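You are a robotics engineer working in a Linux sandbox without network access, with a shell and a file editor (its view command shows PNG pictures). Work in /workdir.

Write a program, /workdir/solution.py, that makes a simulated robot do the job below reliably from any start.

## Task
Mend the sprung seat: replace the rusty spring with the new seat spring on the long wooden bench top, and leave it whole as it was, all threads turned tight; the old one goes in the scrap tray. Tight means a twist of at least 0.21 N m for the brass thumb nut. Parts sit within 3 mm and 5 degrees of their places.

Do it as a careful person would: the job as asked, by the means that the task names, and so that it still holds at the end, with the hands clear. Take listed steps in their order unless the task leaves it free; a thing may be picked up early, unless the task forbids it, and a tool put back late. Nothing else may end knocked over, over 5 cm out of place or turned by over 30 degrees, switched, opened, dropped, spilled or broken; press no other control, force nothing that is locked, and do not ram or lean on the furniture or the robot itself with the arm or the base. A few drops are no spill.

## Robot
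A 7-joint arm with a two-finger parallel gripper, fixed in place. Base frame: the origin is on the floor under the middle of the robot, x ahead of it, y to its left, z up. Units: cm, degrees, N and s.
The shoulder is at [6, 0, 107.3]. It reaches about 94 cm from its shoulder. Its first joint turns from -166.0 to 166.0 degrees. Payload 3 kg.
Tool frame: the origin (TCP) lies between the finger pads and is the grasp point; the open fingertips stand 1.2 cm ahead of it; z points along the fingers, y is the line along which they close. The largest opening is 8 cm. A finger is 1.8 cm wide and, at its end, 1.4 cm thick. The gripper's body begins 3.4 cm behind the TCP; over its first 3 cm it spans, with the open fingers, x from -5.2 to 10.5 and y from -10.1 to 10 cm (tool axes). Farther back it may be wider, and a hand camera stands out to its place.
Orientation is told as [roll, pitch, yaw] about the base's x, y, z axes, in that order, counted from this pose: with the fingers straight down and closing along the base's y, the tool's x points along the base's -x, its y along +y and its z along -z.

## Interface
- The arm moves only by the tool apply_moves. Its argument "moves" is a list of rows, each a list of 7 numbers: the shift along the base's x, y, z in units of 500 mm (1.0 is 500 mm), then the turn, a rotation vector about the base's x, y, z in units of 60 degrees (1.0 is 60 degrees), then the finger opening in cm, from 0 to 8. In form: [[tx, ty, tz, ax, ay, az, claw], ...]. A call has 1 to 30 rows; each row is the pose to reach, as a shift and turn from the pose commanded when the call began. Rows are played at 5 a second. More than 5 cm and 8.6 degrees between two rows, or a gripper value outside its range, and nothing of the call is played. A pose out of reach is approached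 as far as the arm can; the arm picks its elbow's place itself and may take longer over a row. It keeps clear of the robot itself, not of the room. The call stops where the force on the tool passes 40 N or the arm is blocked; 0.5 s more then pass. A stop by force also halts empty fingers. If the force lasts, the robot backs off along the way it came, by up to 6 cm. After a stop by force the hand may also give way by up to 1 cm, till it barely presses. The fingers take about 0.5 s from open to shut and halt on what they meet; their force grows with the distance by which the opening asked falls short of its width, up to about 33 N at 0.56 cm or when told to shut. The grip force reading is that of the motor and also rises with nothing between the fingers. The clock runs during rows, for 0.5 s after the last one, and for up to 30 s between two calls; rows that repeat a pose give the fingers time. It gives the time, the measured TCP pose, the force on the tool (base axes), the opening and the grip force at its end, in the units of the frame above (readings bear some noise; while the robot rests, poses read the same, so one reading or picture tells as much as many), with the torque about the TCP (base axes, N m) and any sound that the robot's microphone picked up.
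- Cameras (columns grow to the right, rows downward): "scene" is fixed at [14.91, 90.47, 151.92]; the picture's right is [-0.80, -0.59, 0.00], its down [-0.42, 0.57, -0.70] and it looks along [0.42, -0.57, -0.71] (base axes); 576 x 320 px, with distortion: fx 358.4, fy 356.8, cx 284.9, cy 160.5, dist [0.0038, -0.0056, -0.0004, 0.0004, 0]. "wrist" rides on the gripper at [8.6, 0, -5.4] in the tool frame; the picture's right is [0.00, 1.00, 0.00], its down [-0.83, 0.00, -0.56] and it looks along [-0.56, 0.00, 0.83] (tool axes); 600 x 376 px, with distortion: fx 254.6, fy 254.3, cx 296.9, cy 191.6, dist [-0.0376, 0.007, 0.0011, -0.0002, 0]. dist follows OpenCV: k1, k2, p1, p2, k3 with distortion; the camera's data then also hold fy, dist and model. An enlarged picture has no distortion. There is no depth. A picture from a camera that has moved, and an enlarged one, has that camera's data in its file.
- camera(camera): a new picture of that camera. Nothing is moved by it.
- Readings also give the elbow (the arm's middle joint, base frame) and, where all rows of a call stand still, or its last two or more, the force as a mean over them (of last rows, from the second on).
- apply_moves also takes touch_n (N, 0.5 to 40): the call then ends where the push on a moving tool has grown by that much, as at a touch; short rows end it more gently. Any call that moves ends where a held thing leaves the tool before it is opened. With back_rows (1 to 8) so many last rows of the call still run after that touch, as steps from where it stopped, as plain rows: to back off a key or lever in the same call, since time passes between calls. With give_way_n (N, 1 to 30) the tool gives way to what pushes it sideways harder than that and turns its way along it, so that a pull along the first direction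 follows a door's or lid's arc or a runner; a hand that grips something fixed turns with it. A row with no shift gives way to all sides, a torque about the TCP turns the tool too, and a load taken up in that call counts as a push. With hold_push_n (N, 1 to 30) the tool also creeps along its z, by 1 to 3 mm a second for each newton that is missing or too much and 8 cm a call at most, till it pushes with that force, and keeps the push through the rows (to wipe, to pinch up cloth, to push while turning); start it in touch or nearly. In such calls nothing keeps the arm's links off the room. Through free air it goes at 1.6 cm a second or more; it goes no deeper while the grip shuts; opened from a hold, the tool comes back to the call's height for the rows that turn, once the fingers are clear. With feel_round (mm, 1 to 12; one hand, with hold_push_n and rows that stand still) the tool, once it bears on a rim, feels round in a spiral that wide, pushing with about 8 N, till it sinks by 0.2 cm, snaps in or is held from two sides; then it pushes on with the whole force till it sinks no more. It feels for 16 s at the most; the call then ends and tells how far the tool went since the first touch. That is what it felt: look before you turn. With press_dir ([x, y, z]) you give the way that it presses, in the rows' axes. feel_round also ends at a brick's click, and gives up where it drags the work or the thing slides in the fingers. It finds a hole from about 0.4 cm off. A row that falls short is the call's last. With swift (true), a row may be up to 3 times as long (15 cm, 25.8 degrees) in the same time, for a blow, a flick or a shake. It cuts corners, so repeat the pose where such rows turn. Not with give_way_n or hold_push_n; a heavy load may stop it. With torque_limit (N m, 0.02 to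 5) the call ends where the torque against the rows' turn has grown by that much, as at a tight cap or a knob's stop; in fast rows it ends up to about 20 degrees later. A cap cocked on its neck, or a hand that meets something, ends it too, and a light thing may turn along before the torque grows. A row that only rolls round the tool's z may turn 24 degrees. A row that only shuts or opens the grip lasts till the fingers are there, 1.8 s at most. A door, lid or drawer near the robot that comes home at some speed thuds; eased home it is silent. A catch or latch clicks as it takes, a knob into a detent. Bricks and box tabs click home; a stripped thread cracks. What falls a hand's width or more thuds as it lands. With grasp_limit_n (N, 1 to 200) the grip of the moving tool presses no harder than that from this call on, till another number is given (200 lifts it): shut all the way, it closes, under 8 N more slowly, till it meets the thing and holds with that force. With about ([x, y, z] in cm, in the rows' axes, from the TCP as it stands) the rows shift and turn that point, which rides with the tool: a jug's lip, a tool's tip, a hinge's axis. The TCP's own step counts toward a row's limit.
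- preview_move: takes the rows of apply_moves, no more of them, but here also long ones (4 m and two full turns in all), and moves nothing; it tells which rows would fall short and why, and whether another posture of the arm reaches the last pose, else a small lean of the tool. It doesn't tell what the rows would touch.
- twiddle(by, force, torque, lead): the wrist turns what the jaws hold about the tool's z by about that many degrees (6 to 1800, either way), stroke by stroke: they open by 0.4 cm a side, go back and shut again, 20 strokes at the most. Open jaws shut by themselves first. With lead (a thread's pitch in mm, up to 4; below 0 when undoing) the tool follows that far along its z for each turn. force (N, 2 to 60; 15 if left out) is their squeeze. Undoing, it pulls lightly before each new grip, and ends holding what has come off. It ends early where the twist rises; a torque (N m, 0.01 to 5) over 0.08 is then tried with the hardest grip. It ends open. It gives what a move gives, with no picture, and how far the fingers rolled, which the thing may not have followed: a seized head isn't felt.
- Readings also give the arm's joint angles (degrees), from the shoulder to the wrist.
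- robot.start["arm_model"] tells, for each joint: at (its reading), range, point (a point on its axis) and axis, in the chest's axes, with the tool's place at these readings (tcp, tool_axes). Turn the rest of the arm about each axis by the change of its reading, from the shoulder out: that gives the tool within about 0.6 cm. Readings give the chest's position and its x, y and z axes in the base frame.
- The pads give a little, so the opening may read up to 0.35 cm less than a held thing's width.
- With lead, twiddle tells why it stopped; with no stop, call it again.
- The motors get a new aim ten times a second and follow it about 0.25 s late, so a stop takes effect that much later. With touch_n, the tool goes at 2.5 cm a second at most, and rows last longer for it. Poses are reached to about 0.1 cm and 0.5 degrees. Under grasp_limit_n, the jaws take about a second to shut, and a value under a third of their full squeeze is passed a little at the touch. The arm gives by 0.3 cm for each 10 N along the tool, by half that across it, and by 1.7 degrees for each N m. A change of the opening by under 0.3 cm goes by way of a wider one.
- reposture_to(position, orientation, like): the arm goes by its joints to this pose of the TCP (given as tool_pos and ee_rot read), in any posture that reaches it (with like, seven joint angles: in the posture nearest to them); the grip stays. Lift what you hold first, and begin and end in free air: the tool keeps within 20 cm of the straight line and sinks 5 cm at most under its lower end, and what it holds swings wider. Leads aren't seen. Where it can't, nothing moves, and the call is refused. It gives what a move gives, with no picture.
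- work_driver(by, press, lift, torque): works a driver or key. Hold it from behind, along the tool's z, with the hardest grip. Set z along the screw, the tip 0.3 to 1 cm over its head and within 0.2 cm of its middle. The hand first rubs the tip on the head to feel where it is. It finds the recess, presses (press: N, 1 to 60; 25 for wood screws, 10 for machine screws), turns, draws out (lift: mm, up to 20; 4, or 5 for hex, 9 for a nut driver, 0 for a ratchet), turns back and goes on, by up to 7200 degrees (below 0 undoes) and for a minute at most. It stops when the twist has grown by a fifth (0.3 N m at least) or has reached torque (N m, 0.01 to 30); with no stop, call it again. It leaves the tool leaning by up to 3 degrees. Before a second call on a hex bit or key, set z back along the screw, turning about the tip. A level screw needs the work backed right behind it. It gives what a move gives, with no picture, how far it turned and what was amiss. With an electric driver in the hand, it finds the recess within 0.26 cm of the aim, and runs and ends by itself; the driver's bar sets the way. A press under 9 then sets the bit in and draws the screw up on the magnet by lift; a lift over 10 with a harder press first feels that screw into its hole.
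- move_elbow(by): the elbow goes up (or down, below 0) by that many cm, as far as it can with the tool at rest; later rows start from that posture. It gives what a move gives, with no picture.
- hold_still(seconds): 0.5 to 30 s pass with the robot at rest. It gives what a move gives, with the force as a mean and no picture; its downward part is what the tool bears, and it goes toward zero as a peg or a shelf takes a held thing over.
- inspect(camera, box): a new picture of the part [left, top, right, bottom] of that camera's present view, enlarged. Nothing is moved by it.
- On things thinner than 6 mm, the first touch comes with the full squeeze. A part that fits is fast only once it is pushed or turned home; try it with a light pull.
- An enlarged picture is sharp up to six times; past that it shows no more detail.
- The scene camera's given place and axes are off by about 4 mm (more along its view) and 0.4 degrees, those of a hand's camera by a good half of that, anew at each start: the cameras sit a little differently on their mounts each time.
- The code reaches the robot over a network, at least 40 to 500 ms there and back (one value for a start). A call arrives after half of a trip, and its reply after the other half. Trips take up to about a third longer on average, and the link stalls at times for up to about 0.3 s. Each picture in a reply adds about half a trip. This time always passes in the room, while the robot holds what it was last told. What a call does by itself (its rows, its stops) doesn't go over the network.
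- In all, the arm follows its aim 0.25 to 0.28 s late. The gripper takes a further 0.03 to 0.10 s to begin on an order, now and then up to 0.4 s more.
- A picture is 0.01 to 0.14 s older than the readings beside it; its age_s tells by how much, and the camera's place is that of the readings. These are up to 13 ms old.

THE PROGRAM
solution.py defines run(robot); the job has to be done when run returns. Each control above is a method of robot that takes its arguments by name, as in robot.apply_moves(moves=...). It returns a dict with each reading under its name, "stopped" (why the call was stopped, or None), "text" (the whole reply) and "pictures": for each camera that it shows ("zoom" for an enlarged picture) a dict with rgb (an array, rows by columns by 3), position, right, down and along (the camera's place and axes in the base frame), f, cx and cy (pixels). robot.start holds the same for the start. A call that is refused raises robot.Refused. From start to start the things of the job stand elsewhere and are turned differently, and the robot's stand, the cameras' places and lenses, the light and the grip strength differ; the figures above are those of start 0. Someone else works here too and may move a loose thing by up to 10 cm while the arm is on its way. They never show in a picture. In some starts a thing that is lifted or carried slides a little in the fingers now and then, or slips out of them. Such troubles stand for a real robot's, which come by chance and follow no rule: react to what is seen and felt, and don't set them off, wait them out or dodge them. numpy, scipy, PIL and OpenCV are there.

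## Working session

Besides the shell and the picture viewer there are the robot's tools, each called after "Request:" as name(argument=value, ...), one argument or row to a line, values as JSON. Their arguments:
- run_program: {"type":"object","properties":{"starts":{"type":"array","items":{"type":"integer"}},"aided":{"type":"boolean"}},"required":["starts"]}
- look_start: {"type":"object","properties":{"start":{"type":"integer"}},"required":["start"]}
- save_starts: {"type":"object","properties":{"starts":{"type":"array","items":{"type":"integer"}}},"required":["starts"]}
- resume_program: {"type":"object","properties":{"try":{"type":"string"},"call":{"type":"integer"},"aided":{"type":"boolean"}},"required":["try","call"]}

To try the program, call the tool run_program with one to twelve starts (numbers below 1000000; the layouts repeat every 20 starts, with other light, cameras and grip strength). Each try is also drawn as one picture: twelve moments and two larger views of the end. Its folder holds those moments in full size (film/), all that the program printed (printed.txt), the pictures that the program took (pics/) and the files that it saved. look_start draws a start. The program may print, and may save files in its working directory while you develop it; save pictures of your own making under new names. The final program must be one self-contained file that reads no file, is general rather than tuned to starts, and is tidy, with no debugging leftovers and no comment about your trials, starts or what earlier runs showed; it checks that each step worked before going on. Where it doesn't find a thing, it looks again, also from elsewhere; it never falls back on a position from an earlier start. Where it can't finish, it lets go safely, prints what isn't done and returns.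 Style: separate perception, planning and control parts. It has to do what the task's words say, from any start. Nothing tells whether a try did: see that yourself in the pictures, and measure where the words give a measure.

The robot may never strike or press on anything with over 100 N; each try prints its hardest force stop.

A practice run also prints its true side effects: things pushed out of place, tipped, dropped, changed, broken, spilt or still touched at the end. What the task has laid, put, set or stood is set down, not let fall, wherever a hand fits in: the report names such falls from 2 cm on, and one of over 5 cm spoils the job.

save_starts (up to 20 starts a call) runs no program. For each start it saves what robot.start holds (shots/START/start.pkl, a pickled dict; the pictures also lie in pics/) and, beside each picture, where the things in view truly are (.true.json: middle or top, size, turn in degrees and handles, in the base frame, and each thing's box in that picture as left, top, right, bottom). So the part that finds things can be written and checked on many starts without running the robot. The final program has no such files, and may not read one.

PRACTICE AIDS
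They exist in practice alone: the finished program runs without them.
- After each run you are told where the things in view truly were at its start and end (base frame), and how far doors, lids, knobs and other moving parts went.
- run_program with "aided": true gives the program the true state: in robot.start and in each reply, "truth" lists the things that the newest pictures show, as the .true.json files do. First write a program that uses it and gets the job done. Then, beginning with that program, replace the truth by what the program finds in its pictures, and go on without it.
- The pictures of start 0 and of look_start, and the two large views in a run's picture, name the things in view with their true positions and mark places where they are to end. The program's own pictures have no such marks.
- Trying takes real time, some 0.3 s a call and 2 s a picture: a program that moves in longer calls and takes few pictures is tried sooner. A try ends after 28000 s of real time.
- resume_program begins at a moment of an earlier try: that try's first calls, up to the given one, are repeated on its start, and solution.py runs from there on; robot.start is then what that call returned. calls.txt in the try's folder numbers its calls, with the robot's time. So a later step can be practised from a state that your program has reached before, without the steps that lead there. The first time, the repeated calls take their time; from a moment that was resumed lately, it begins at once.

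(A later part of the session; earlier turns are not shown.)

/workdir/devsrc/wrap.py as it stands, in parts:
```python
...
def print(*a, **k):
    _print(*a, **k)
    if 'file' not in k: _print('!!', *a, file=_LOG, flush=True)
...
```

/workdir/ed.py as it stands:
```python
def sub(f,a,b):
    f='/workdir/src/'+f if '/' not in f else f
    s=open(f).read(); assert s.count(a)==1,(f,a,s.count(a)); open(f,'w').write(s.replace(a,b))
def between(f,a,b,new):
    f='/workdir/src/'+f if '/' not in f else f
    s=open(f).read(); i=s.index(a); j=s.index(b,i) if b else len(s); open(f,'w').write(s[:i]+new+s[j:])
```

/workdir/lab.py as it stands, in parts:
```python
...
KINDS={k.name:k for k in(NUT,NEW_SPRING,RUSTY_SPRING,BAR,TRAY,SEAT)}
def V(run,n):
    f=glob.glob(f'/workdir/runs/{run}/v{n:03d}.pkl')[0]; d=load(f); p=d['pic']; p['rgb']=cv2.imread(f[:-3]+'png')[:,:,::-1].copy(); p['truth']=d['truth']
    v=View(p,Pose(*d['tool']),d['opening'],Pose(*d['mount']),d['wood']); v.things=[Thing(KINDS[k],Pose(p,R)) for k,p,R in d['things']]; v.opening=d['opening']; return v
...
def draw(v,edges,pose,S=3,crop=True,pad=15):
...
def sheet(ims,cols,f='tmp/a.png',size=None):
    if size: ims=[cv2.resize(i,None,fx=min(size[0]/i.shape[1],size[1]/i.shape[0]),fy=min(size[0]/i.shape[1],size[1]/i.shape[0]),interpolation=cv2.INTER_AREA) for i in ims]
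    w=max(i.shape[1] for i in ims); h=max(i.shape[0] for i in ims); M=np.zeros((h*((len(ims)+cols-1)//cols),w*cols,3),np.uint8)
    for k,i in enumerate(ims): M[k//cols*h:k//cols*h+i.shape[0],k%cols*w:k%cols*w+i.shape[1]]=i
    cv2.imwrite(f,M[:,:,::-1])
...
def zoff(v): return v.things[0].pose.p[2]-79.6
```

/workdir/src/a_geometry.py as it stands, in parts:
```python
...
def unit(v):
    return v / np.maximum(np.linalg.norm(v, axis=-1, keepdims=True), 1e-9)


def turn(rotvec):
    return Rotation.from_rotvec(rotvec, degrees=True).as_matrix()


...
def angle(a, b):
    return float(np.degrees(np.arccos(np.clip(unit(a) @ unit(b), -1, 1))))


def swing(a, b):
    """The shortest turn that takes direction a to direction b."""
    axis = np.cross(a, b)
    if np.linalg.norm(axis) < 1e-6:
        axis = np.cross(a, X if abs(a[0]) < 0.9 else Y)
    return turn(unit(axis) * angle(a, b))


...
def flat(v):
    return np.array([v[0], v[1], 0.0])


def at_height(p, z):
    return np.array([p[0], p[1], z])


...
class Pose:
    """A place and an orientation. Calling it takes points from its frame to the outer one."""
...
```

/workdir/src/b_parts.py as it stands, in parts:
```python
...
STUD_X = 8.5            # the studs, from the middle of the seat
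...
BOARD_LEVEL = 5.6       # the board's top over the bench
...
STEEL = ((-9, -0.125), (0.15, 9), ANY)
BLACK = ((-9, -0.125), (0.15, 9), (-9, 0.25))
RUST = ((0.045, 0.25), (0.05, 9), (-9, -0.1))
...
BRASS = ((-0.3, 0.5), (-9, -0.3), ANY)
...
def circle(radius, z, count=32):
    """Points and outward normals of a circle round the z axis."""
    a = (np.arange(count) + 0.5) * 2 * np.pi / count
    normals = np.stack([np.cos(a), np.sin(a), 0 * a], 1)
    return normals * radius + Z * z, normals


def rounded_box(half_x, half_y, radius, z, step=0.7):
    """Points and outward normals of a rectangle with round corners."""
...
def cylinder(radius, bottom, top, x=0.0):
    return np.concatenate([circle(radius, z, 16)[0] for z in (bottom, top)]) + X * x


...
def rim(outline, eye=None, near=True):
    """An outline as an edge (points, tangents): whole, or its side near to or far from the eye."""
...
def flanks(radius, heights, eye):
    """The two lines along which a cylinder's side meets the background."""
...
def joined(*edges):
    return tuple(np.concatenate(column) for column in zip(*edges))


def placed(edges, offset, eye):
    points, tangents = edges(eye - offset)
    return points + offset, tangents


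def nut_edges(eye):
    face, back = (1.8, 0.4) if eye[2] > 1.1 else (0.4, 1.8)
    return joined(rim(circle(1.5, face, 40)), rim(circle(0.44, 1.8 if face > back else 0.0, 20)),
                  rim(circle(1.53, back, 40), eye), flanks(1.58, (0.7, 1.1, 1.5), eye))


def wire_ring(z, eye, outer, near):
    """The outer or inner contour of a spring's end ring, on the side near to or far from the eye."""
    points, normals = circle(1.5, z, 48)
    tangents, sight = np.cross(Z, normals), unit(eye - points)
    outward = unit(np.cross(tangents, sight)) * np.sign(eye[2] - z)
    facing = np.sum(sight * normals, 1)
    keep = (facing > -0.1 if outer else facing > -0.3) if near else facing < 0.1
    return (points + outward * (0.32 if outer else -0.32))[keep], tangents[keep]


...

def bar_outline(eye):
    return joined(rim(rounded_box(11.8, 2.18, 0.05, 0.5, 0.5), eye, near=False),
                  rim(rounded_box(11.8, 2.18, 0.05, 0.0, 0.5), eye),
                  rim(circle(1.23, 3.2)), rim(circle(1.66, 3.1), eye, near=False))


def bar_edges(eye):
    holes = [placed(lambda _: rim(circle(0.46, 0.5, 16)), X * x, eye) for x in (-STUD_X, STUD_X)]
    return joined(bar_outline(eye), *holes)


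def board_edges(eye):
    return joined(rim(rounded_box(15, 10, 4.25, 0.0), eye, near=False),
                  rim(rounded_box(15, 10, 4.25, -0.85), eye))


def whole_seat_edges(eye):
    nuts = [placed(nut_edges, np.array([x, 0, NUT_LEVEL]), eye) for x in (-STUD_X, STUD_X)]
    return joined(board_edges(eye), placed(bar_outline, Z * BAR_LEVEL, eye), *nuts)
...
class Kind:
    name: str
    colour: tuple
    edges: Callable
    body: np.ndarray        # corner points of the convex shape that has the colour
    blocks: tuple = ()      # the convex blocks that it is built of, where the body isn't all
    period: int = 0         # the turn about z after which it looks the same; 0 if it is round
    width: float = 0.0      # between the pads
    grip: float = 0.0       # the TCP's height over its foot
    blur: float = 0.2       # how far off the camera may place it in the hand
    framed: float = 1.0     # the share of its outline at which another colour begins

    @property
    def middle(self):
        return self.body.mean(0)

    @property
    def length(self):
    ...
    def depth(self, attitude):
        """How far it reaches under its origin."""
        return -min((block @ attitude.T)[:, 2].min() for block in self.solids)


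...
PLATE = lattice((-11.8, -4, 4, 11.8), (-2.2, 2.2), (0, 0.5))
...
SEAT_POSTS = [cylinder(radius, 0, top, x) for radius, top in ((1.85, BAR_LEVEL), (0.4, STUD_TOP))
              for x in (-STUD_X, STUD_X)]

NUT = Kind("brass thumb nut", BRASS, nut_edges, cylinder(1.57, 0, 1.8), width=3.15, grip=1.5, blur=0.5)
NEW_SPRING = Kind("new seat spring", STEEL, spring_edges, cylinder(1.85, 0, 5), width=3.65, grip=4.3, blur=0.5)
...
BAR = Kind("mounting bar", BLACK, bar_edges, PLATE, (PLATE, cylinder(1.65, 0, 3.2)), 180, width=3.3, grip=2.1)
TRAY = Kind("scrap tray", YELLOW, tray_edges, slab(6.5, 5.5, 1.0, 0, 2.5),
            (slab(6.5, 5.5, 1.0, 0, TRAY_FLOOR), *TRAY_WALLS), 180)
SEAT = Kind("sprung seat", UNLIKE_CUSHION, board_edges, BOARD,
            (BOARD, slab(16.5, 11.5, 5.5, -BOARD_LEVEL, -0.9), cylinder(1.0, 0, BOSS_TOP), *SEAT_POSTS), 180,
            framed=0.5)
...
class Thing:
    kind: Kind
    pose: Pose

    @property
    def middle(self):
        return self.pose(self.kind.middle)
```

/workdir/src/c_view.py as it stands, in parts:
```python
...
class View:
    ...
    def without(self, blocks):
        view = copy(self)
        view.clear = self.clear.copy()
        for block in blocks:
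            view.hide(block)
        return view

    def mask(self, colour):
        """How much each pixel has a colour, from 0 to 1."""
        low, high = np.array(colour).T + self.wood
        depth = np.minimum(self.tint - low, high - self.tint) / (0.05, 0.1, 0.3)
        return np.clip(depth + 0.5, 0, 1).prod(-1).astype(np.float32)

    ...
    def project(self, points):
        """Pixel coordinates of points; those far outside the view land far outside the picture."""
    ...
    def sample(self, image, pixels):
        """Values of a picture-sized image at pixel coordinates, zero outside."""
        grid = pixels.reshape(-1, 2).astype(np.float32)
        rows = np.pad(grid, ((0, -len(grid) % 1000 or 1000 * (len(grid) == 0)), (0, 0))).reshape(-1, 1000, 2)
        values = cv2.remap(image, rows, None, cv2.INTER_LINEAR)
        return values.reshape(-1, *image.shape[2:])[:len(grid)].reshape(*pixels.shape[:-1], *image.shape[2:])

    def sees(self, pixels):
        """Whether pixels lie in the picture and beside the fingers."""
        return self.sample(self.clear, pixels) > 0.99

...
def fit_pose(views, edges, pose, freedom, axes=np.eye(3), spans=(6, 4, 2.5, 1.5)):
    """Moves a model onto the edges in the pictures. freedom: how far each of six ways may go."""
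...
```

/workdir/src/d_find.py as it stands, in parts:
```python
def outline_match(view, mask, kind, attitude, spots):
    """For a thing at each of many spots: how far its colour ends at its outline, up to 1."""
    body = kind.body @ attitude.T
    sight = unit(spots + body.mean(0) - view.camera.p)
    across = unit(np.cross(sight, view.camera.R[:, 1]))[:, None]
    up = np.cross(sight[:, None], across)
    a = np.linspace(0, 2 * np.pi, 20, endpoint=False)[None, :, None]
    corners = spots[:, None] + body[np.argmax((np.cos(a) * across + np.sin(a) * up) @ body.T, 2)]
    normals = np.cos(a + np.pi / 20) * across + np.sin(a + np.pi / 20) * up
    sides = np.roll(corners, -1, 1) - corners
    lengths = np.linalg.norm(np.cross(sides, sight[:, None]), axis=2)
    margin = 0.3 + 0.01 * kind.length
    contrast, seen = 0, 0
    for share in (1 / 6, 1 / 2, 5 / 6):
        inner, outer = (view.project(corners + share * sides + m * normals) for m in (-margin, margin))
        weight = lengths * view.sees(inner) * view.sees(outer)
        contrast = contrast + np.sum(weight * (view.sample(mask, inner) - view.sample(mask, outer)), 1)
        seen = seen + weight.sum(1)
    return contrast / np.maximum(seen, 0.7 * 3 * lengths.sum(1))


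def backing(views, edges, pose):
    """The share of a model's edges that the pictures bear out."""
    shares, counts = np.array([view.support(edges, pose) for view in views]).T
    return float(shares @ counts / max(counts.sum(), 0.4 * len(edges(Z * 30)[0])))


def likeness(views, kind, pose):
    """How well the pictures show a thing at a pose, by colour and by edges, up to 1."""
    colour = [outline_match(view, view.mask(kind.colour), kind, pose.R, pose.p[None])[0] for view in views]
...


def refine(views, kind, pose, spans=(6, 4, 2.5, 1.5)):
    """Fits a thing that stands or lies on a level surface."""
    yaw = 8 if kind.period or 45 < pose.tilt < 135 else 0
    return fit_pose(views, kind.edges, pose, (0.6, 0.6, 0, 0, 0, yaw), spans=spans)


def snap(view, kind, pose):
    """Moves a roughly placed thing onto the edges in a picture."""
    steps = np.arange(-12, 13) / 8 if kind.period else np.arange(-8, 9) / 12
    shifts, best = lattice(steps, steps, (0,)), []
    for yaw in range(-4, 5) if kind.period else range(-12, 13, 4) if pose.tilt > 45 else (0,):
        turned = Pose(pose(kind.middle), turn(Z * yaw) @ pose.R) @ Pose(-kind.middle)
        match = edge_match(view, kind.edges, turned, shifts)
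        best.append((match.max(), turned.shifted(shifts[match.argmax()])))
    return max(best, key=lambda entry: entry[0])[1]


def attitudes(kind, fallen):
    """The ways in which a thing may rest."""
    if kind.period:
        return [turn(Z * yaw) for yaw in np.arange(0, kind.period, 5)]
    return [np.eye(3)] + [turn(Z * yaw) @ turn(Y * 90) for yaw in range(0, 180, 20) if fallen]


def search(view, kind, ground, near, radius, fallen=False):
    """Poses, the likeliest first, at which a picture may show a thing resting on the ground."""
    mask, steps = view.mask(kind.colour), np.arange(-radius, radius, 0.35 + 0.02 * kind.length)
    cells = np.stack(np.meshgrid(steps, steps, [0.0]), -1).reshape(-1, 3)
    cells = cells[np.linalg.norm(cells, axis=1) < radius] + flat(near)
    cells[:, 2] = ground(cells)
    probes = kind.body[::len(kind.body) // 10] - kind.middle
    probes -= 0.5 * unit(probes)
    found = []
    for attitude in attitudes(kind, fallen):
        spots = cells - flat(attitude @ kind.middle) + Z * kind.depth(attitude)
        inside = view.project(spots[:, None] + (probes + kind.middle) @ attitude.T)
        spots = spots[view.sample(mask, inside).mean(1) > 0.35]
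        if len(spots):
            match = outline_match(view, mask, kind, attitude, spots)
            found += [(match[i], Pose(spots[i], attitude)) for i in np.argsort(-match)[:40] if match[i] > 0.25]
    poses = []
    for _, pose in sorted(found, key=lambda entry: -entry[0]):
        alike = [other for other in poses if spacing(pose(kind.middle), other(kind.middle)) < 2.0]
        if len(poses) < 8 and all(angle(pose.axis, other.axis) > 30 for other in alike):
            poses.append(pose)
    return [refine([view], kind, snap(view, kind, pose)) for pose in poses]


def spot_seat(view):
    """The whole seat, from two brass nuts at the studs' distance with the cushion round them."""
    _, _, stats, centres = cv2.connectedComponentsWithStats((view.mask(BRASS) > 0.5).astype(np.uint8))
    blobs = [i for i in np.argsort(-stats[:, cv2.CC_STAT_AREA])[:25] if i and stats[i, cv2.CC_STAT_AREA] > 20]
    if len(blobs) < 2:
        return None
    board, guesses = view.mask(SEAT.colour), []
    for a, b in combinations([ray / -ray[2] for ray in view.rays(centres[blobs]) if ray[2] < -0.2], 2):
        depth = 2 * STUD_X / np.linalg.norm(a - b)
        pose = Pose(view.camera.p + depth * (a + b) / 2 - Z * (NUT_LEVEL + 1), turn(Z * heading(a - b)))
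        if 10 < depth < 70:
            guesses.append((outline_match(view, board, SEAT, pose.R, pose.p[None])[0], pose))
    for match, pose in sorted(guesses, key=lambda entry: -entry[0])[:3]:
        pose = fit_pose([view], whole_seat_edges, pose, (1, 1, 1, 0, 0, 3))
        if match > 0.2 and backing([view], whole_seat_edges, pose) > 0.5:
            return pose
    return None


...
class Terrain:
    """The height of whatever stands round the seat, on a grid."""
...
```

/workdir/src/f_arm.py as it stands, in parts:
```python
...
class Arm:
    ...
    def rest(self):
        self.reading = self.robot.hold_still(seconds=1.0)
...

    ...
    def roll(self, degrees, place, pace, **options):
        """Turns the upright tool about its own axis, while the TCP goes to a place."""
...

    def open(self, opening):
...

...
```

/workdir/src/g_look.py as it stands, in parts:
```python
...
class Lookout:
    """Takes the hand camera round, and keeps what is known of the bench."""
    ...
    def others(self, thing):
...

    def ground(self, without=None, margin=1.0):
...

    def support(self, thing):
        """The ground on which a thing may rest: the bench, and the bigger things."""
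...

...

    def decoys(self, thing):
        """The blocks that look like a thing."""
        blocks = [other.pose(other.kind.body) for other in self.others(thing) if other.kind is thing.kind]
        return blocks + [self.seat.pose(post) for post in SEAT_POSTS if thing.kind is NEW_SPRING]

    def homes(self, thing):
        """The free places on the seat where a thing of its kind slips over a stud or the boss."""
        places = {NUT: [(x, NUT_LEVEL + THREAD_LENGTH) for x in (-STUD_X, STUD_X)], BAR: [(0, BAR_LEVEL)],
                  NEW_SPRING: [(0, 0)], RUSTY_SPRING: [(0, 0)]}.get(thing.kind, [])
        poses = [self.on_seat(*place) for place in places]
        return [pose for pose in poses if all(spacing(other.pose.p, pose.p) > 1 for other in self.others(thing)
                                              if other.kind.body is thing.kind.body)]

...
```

View /workdir/tmp/a.png

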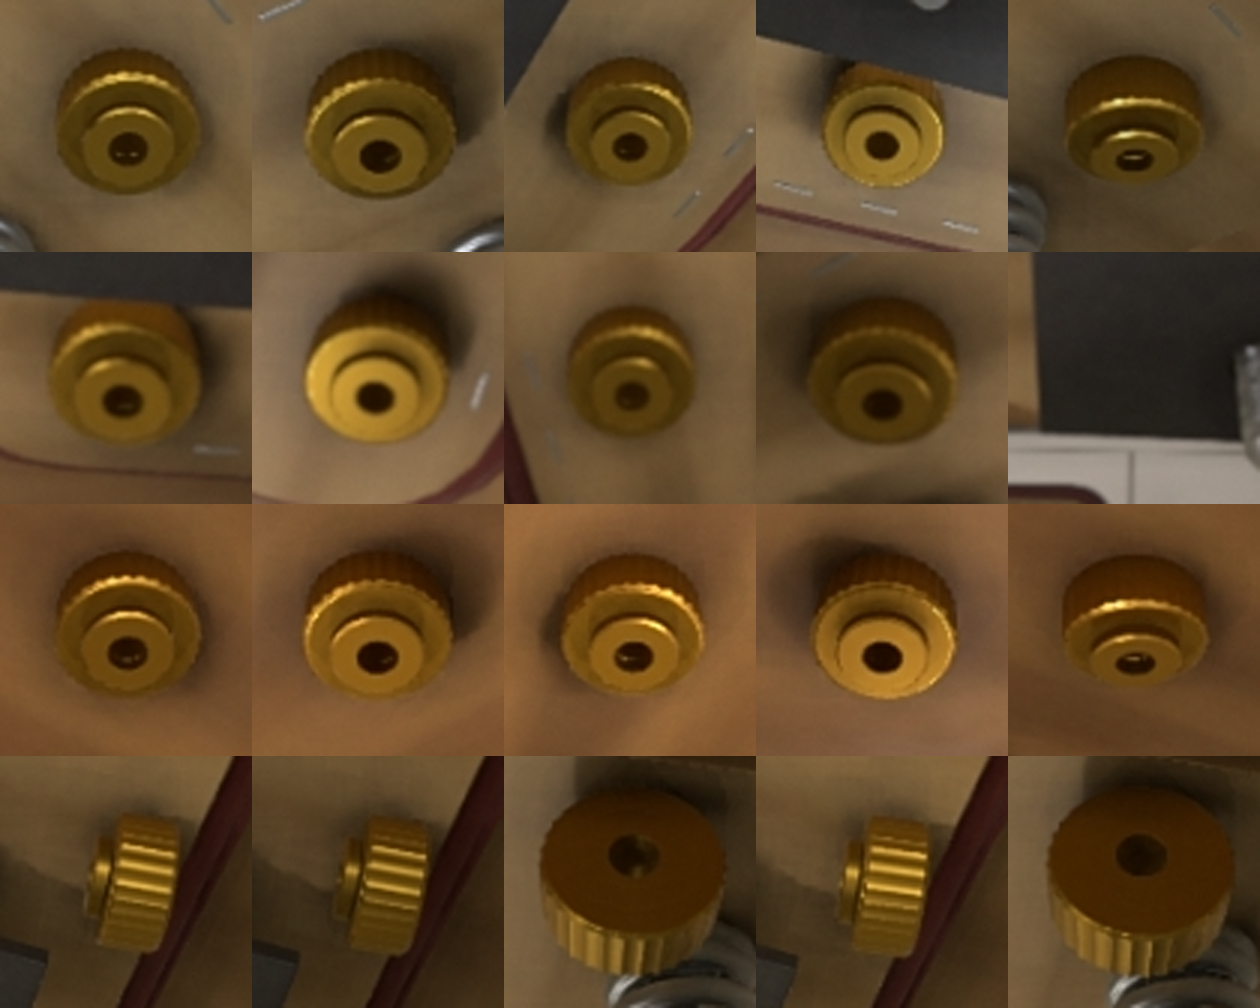

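```bash
cd /workdir; cp -r src src_022; cat > /tmp/e1.py <<'EOF'
import sys; sys.path.insert(0,'/workdir')
from ed import *
between('b_parts.py','def nut_edges(','def wire_ring(','''def nut_edges(eye):
    above, below = eye[2] > 1.8, eye[2] < 0.4
    edges = [rim(circle(1.5, 1.8, 40)) if above else rim(circle(1.53, 1.8, 40), eye),
             rim(circle(1.5, 0.4, 40)) if below else rim(circle(1.53, 0.4, 40), eye),
             flanks(1.58, (0.7, 1.1, 1.5), eye)]
    if angle(eye, Z) > 70:
        edges.append(rim(circle(0.98, 0.0), None if below else eye))
    if abs(angle(eye, Z) - 90) > 20:
        edges.append(rim(circle(0.44, 1.8 if above else 0.0, 20)))
    return joined(*edges)


''')
between('b_parts.py','def bar_outline(','def board_edges(','''def bar_outline(eye):
    face, back = (0.5, 0.0) if eye[2] > 0.25 else (0.0, 0.5)
    edges = [rim(rounded_box(11.8, 2.18, 0.05, face, 0.5), eye, near=False),
             rim(rounded_box(11.8, 2.18, 0.05, back, 0.5), eye)]
    if eye[2] > 5:
        edges += [rim(circle(1.23, 3.2)), rim(circle(1.66, 3.1), eye, near=False)]
    elif angle(eye, Z) < 110:
        edges += [rim(circle(1.66, 3.2), eye), flanks(1.66, np.linspace(1.5, 3.0, 5), eye)]
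    return joined(*edges)


def bar_edges(eye):
    holes = [placed(lambda _: rim(circle(0.46, 0.5 * (eye[2] > 0), 16)), X * x, eye)
             for x in (-STUD_X, STUD_X) if abs(angle(eye, Z) - 90) > 25]
    return joined(bar_outline(eye), *holes)


''')
between('b_parts.py','    width: float = 0.0 ','    blur: float','''    rests: tuple = ((0, 0),)  # the tilts about x at which it rests, each with the range from which it falls there
    reversible: bool = False  # whether it is the same upside down
    width: float = 0.0      # between the pads
    holds: tuple = ()       # where on its axis the TCP may be, the usual place first
''')
sub('b_parts.py','''        return self.body.mean(0)
''','''        return (self.body.min(0) + self.body.max(0)) / 2

    @property
    def grip(self):
        return self.holds[0]
''')
between('b_parts.py','NUT = Kind(','TRAY = Kind(','''NUT = Kind("brass thumb nut", BRASS, nut_edges, np.concatenate([cylinder(1.57, 0.4, 1.8), circle(1.0, 0, 16)[0]]),
           rests=((0, 42), (90, 18), (180, 30)), width=3.15, holds=(1.5, 0.9, 0.3), blur=0.5)
NEW_SPRING = Kind("new seat spring", STEEL, spring_edges, cylinder(1.85, 0, 5),
                  rests=((0, 18), (90, 25)), reversible=True, width=3.65, holds=(4.3, 3.5, 2.5), blur=0.5)
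RUSTY_SPRING = replace(NEW_SPRING, name="rusty spring", colour=RUST)
BAR = Kind("mounting bar", BLACK, bar_edges, PLATE, (PLATE, cylinder(1.65, 0, 3.2)), 180,
           rests=((0, 35), (101, 10)), width=3.3, holds=(2.1, 2.5))
''')
sub('b_parts.py','''    pose: Pose

    @property
    def middle(self):
        return self.pose''','''    pose: Pose
    fallen: bool = False    # it fell since it was last seen, and may lie any way up

    @property
    def middle(self):
        return self.pose''')
between('d_find.py','def outline_match(','def backing(','''def outline_match(view, mask, kind, attitudes, spots, margin=0.3):
    """For a thing at each of many spots: how far its colour ends at its outline, up to 1."""
    attitudes = np.broadcast_to(attitudes, (len(spots), 3, 3))
    body = kind.body @ attitudes.transpose(0, 2, 1)
    sight = unit(spots + attitudes @ kind.middle - view.camera.p)
    across = unit(np.cross(sight, view.camera.R[:, 1]))[:, None]
    up = np.cross(sight[:, None], across)
    a = np.linspace(0, 2 * np.pi, 20, endpoint=False)[None, :, None]
    outermost = np.argmax((np.cos(a) * across + np.sin(a) * up) @ body.transpose(0, 2, 1), 2)
    corners = spots[:, None] + np.take_along_axis(body, outermost[..., None], 1)
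    normals = (np.cos(a + np.pi / 20) * across + np.sin(a + np.pi / 20) * up) * (margin + 0.01 * kind.length)
    sides = np.roll(corners, -1, 1) - corners
    lengths = np.linalg.norm(np.cross(sides, sight[:, None]), axis=2)
    contrast, seen = 0, 0
    for share in (1 / 6, 1 / 2, 5 / 6):
        inner, outer = (view.project(corners + share * sides + way * normals) for way in (-1, 1))
        weight = lengths * view.sees(inner) * view.sees(outer)
        contrast = contrast + np.sum(weight * (view.sample(mask, inner) - view.sample(mask, outer)), 1)
        seen = seen + weight.sum(1)
    return contrast / np.maximum(seen, 0.7 * 3 * lengths.sum(1))


''')
sub('d_find.py','yaw = 8 if kind.period or 45 < pose.tilt < 135 else 0','yaw = 8 if kind.period or 30 < pose.tilt < 150 else 0')
sub('d_find.py','range(-12, 13, 4) if pose.tilt > 45 else (0,)','range(-12, 13, 4) if 30 < pose.tilt < 150 else (0,)')
between('d_find.py','def attitudes(','def search(','''def attitudes(kind, fallen):
    """The ways in which a thing may rest."""
    return [turn(Z * yaw) @ turn(X * tilt) for tilt, _ in kind.rests if fallen or not tilt
            for yaw in range(0, 360 if tilt else 180, 5 if kind.period else 20 if tilt == 90 else 360)]


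def upended(kind, pose):
    return pose @ Pose(2 * kind.middle, turn(X * 180))


def resting(kind, pose, ground):
    """The pose into which a thing falls on level ground."""
    tilt = min((rest for rest, _ in kind.rests), key=lambda rest: abs(rest - pose.tilt))
    attitude = swing(pose.axis, swing(Z, unit(flat(pose.axis) + 1e-6 * X)) @ Z * np.sin(np.radians(tilt))
                     + Z * np.cos(np.radians(tilt))) @ pose.R
    middle = pose(kind.middle)
    return Pose(at_height(middle - attitude @ kind.middle, ground(middle) + kind.depth(attitude)), attitude)


''')
sub('d_find.py','''swing(pose.axis, swing(Z, unit(flat(pose.axis) + 1e-6 * X)) @ Z * np.sin(np.radians(tilt))
                     + Z * np.cos(np.radians(tilt))) @ pose.R''','''turn(unit(np.cross(Z, pose.axis)) * (tilt - pose.tilt)) @ pose.R''')
sub('d_find.py','def spot_seat(view):','''def tumbled(views, kind, near):
    """Poses, any way up and at any height, in which a thing near a place fits its colour in several views."""
    random, masks = np.random.default_rng(0), [view.mask(kind.colour) for view in views]
    turns = Rotation.from_quat(random.normal(size=(6000, 4))).as_matrix()
    middles = near + random.normal(size=(6000, 3)) * (1.5 + 0.05 * kind.length)
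    for keep, stride in zip((150, 100, 70, 50, 35, 25, 18, 12, 12), 1.5 * 0.72 ** np.arange(9)):
        softened = [cv2.GaussianBlur(mask, (0, 0), 6 * stride) for mask in masks]
        match = sum(outline_match(view, mask, kind, turns, middles - turns @ kind.middle, max(0.5 * stride, 0.2))
                    for view, mask in zip(views, softened)).reshape(-1, 20)
        best = (20 * np.arange(len(match)) + match.argmax(1))[np.argsort(-match.max(1))[:keep]]
        poses = [Pose(middles[i] - turns[i] @ kind.middle, turns[i]) for i in best]
        jitter = random.normal(size=(20 * keep, 6)) * stride * (np.arange(20 * keep)[:, None] % 20 > 0)
        middles = np.repeat(middles[best], 20, 0) + 0.6 * jitter[:, :3]
        turns = np.repeat(turns[best], 20, 0) @ turn(jitter[:, 3:] * (20, 60 / kind.length ** 0.7, 60 / kind.length ** 0.7))
    distinct = [pose for i, pose in enumerate(poses) if not any(
        8 > min(angle(pose.axis, other.axis), angle(pose.axis, -other.axis)) and
        np.linalg.norm(pose(kind.middle) - other(kind.middle)) < 0.5 for other in poses[:i])][:5]
    twins = [twin for pose in distinct for twin in (pose, upended(kind, pose)) if not kind.reversible or twin.tilt < 90]
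    return [fit_pose(views, kind.edges, twin, (0.5, 0.5, 0.5, 8, 8, 8)) for twin in twins]


def spot_seat(view):''')
sub('c_view.py','''    def mask(self, colour):''','''    def mask(self, colour):''')
between('g_look.py','    def decoys(','    def homes(','''    def sifted(self, view, thing, place):
        """A view of a place without the known things that stand in front of it, or that look like the thing."""
        blocks = [(other.kind is thing.kind, other.pose(block)) for other in self.others(thing)
                  for block in other.kind.solids if other.kind not in (SEAT, TRAY)]
        blocks += [(thing.kind is NEW_SPRING, self.seat.pose(post)) for post in SEAT_POSTS if thing.kind is not SEAT]
        return view.without(block for alike, block in blocks if alike or block[:, 2].max() > place[2] + 1 and
                            np.linalg.norm(block - view.camera.p, axis=1).min() < np.linalg.norm(place - view.camera.p) - 3)

''')
EOF
python /tmp/e1.py; cat > t28.py <<'EOF'
# general finder on dropped things
from lab import *
import ast
def outlook(v):
    L=Lookout.__new__(Lookout); L.things=v.things; L.seat=v.things[0]; L.terrain=Terrain(L.seat.pose.p,L.seat.pose.p[2]-BOARD_LEVEL); return L
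def landings(pattern):
    for f in sorted(glob.glob(f'runs/{pattern}/log.txt')):
        for l in open(f):
            m=re.search(r'LANDED (\d+) (\d+) (.*?) \| (.*?) \|',l)
            if m: yield f.split('/')[1],int(m[1]),int(m[2]),KINDS[m[3]],ast.literal_eval(m[4])
def who(v,k):
    mine=[t for t in v.things if t.kind is k]
    return mine[0] if k is not NUT else None
if __name__=='__main__':
  ims=[]; rng=np.random.default_rng(1)
  for run,a,b,k,t in landings('023_*'):
    if len(sys.argv)>1 and sys.argv[1] not in k.name: continue
    vs=[V(run,n) for n in range(a+1,a+4)]; v=vs[0]; L=outlook(v); c=np.array(t['centre'])+Z*zoff(v)
    mine=[x for x in v.things if x.kind is k]; me=mine[0 if k is not NUT or a<21 else 1]
    near=c+rng.normal(size=3)*(1,1,1.5); vv=[L.sifted(x,me,near) for x in vs]
    t0=time.time(); ps=tumbled(vv,k,near); dt=time.time()-t0
    ps+=[refine(vv,k,resting(k,p,L.support(me))) for p in ps]
    sc=[likeness(vv,k,p)+.04*(i>=len(ps)/2) for i,p in enumerate(ps)]; i=int(np.argmax(sc)); p=ps[i]
    mid=p(Z*1.6) if k is BAR else p(k.middle); tt=min(t['tilt'],180-t['tilt']) if k.reversible else t['tilt']
    other=max([s for s,q in zip(sc,ps) if angle(q.axis,p.axis)>25 and not(k.reversible and angle(q.axis,p.axis)>155)],default=0)
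    bad=np.linalg.norm(mid-c)>.4 or abs(p.tilt-tt)>6
    print(run[4:],a,k.name[:9],f"tilt {tt} found {p.tilt:.0f} err {np.linalg.norm(mid-c):.2f} like {sc[i]:.2f} other {other:.2f} {'rest' if i>=len(ps)/2 else 'free'} {dt:.1f}s",'BAD' if bad else '')
    if bad: ims+=[draw(x,k.edges,p,2,pad=30) for x in vv]
  if ims: sheet([i for i in ims if i.size][:18],6,size=(250,220))
EOF
time python t28.py
```

```text
start80 14 brass thu tilt 180 found 180 err 0.04 like 0.93 other 0.81 rest 1.8s 
start80 22 brass thu tilt 180 found 180 err 0.05 like 0.92 other 0.83 rest 1.1s 
start80 32 mounting  tilt 0 found 0 err 0.05 like 0.93 other 0.88 rest 1.2s 
start80 42 rusty spr tilt 90 found 90 err 0.08 like 0.87 other 0.00 rest 0.7s 
start80 52 new seat  tilt 90 found 90 err 0.06 like 0.61 other 0.00 rest 0.7s 
start81 14 brass thu tilt 0 found 0 err 0.03 like 0.89 other 0.67 rest 1.0s 
start81 22 brass thu tilt 180 found 180 err 0.10 like 0.93 other 0.81 rest 1.1s 
start81 32 mounting  tilt 36 found 145 err 2.73 like 0.93 other 0.93 free 1.1s BAD
start81 42 rusty spr tilt 0 found 0 err 0.05 like 0.91 other 0.00 rest 0.6s 
start81 52 new seat  tilt 0 found 0 err 0.02 like 0.80 other 0.00 rest 0.6s 
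start82 14 brass thu tilt 180 found 180 err 0.04 like 0.94 other 0.81 rest 0.9s 
start82 22 brass thu tilt 180 found 180 err 0.02 like 0.94 other 0.79 rest 1.0s 
start82 32 mounting  tilt 101 found 97 err 2.94 like 0.37 other 0.30 free 1.1s BAD
start82 42 rusty spr tilt 0 found 0 err 0.05 like 0.89 other 0.00 rest 0.6s 
start82 52 new seat  tilt 15 found 15 err 0.05 like 0.77 other 0.00 free 0.6s 
start83 16 brass thu tilt 180 found 180 err 0.04 like 0.83 other 0.76 rest 1.0s 
start83 24 brass thu tilt 180 found 180 err 0.07 like 0.82 other 0.75 rest 0.9s 
start83 34 mounting  tilt 0 found 0 err 0.03 like 0.87 other 0.82 rest 1.1s 
start83 44 rusty spr tilt 0 found 1 err 0.07 like 0.80 other 0.00 free 0.6s 
start83 54 new seat  tilt 0 found 1 err 0.09 like 0.67 other 0.00 free 0.6s 
start84 14 brass thu tilt 180 found 180 err 0.04 like 0.94 other 0.80 rest 1.0s 
start84 22 brass thu tilt 0 found 0 err 0.05 like 0.94 other 0.68 rest 1.0s 
start85 14 brass thu tilt 180 found 180 err 0.04 like 0.94 other 0.81 rest 1.0s 
start85 22 brass thu tilt 0 found 0 err 0.05 like 0.95 other 0.69 rest 1.0s 
start85 32 mounting  tilt 5 found 5 err 0.02 like 0.91 other 0.89 free 1.0s 
start85 42 rusty spr tilt 0 found 1 err 0.06 like 0.88 other 0.00 free 0.5s 
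start85 52 new seat  tilt 0 found 0 err 0.05 like 0.79 other 0.00 rest 0.5s 
start86 14 brass thu tilt 180 found 180 err 0.06 like 0.88 other 0.80 rest 1.0s 
start86 22 brass thu tilt 180 found 180 err 0.03 like 0.86 other 0.75 rest 0.8s 
start86 32 mounting  tilt 101 found 103 err 1.89 like 0.28 other 0.27 free 1.0s BAD
start86 42 rusty spr tilt 0 found 1 err 0.09 like 0.88 other 0.00 free 0.5s 
start86 52 new seat  tilt 0 found 2 err 0.10 like 0.72 other 0.00 free 0.6s 
start87 14 brass thu tilt 180 found 180 err 0.05 like 0.91 other 0.80 rest 1.0s 
start87 22 brass thu tilt 180 found 180 err 0.03 like 0.91 other 0.78 rest 0.9s 
start87 32 mounting  tilt 5 found 5 err 0.05 like 0.87 other 0.85 free 1.0s 
start87 46 new seat  tilt 90 found 90 err 0.06 like 0.49 other 0.32 rest 0.7s 
start88 19 brass thu tilt 180 found 180 err 0.02 like 0.92 other 0.79 rest 1.0s 
start88 27 brass thu tilt 180 found 180 err 0.08 like 0.87 other 0.80 rest 0.9s 
start88 37 mounting  tilt 101 found 128 err 3.99 like 0.32 other 0.28 free 1.0s BAD
start88 47 rusty spr tilt 0 found 1 err 0.09 like 0.88 other 0.00 free 0.5s 
start88 57 new seat  tilt 0 found 0 err 0.05 like 0.77 other 0.00 rest 0.5s 
start89 14 brass thu tilt 180 found 180 err 0.03 like 0.91 other 0.80 rest 0.9s 
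start89 22 brass thu tilt 180 found 180 err 0.03 like 0.94 other 0.82 rest 0.8s 
start89 32 mounting  tilt 101 found 100 err 0.12 like 0.40 other 0.32 free 1.1s 
start89 42 rusty spr tilt 0 found 1 err 0.11 like 0.87 other 0.00 free 0.5s 
start89 52 new seat  tilt 0 found 0 err 0.07 like 0.73 other 0.00 rest 0.5s 
start91 14 brass thu tilt 180 found 180 err 0.06 like 0.90 other 0.77 rest 0.9s 
start91 22 brass thu tilt 180 found 180 err 0.07 like 0.95 other 0.81 rest 1.0s 
start91 32 mounting  tilt 102 found 99 err 1.70 like 0.40 other 0.33 free 1.0s BAD
start91 42 rusty spr tilt 0 found 0 err 0.03 like 0.90 other 0.00 rest 0.5s 
start92 14 brass thu tilt 180 found 180 err 0.02 like 0.92 other 0.79 rest 0.9s 
start92 22 brass thu tilt 180 found 180 err 0.06 like 0.93 other 0.78 rest 1.0s 
start92 32 mounting  tilt 38 found 142 err 2.73 like 0.92 other 0.92 free 1.4s BAD
start92 42 rusty spr tilt 90 found 90 err 0.10 like 0.85 other 0.00 rest 0.7s 
start92 52 new seat  tilt 0 found 0 err 0.06 like 0.74 other 0.00 rest 0.6s 
real	1m32.222s
user	1m31.431s
sys	0m1.788s
```

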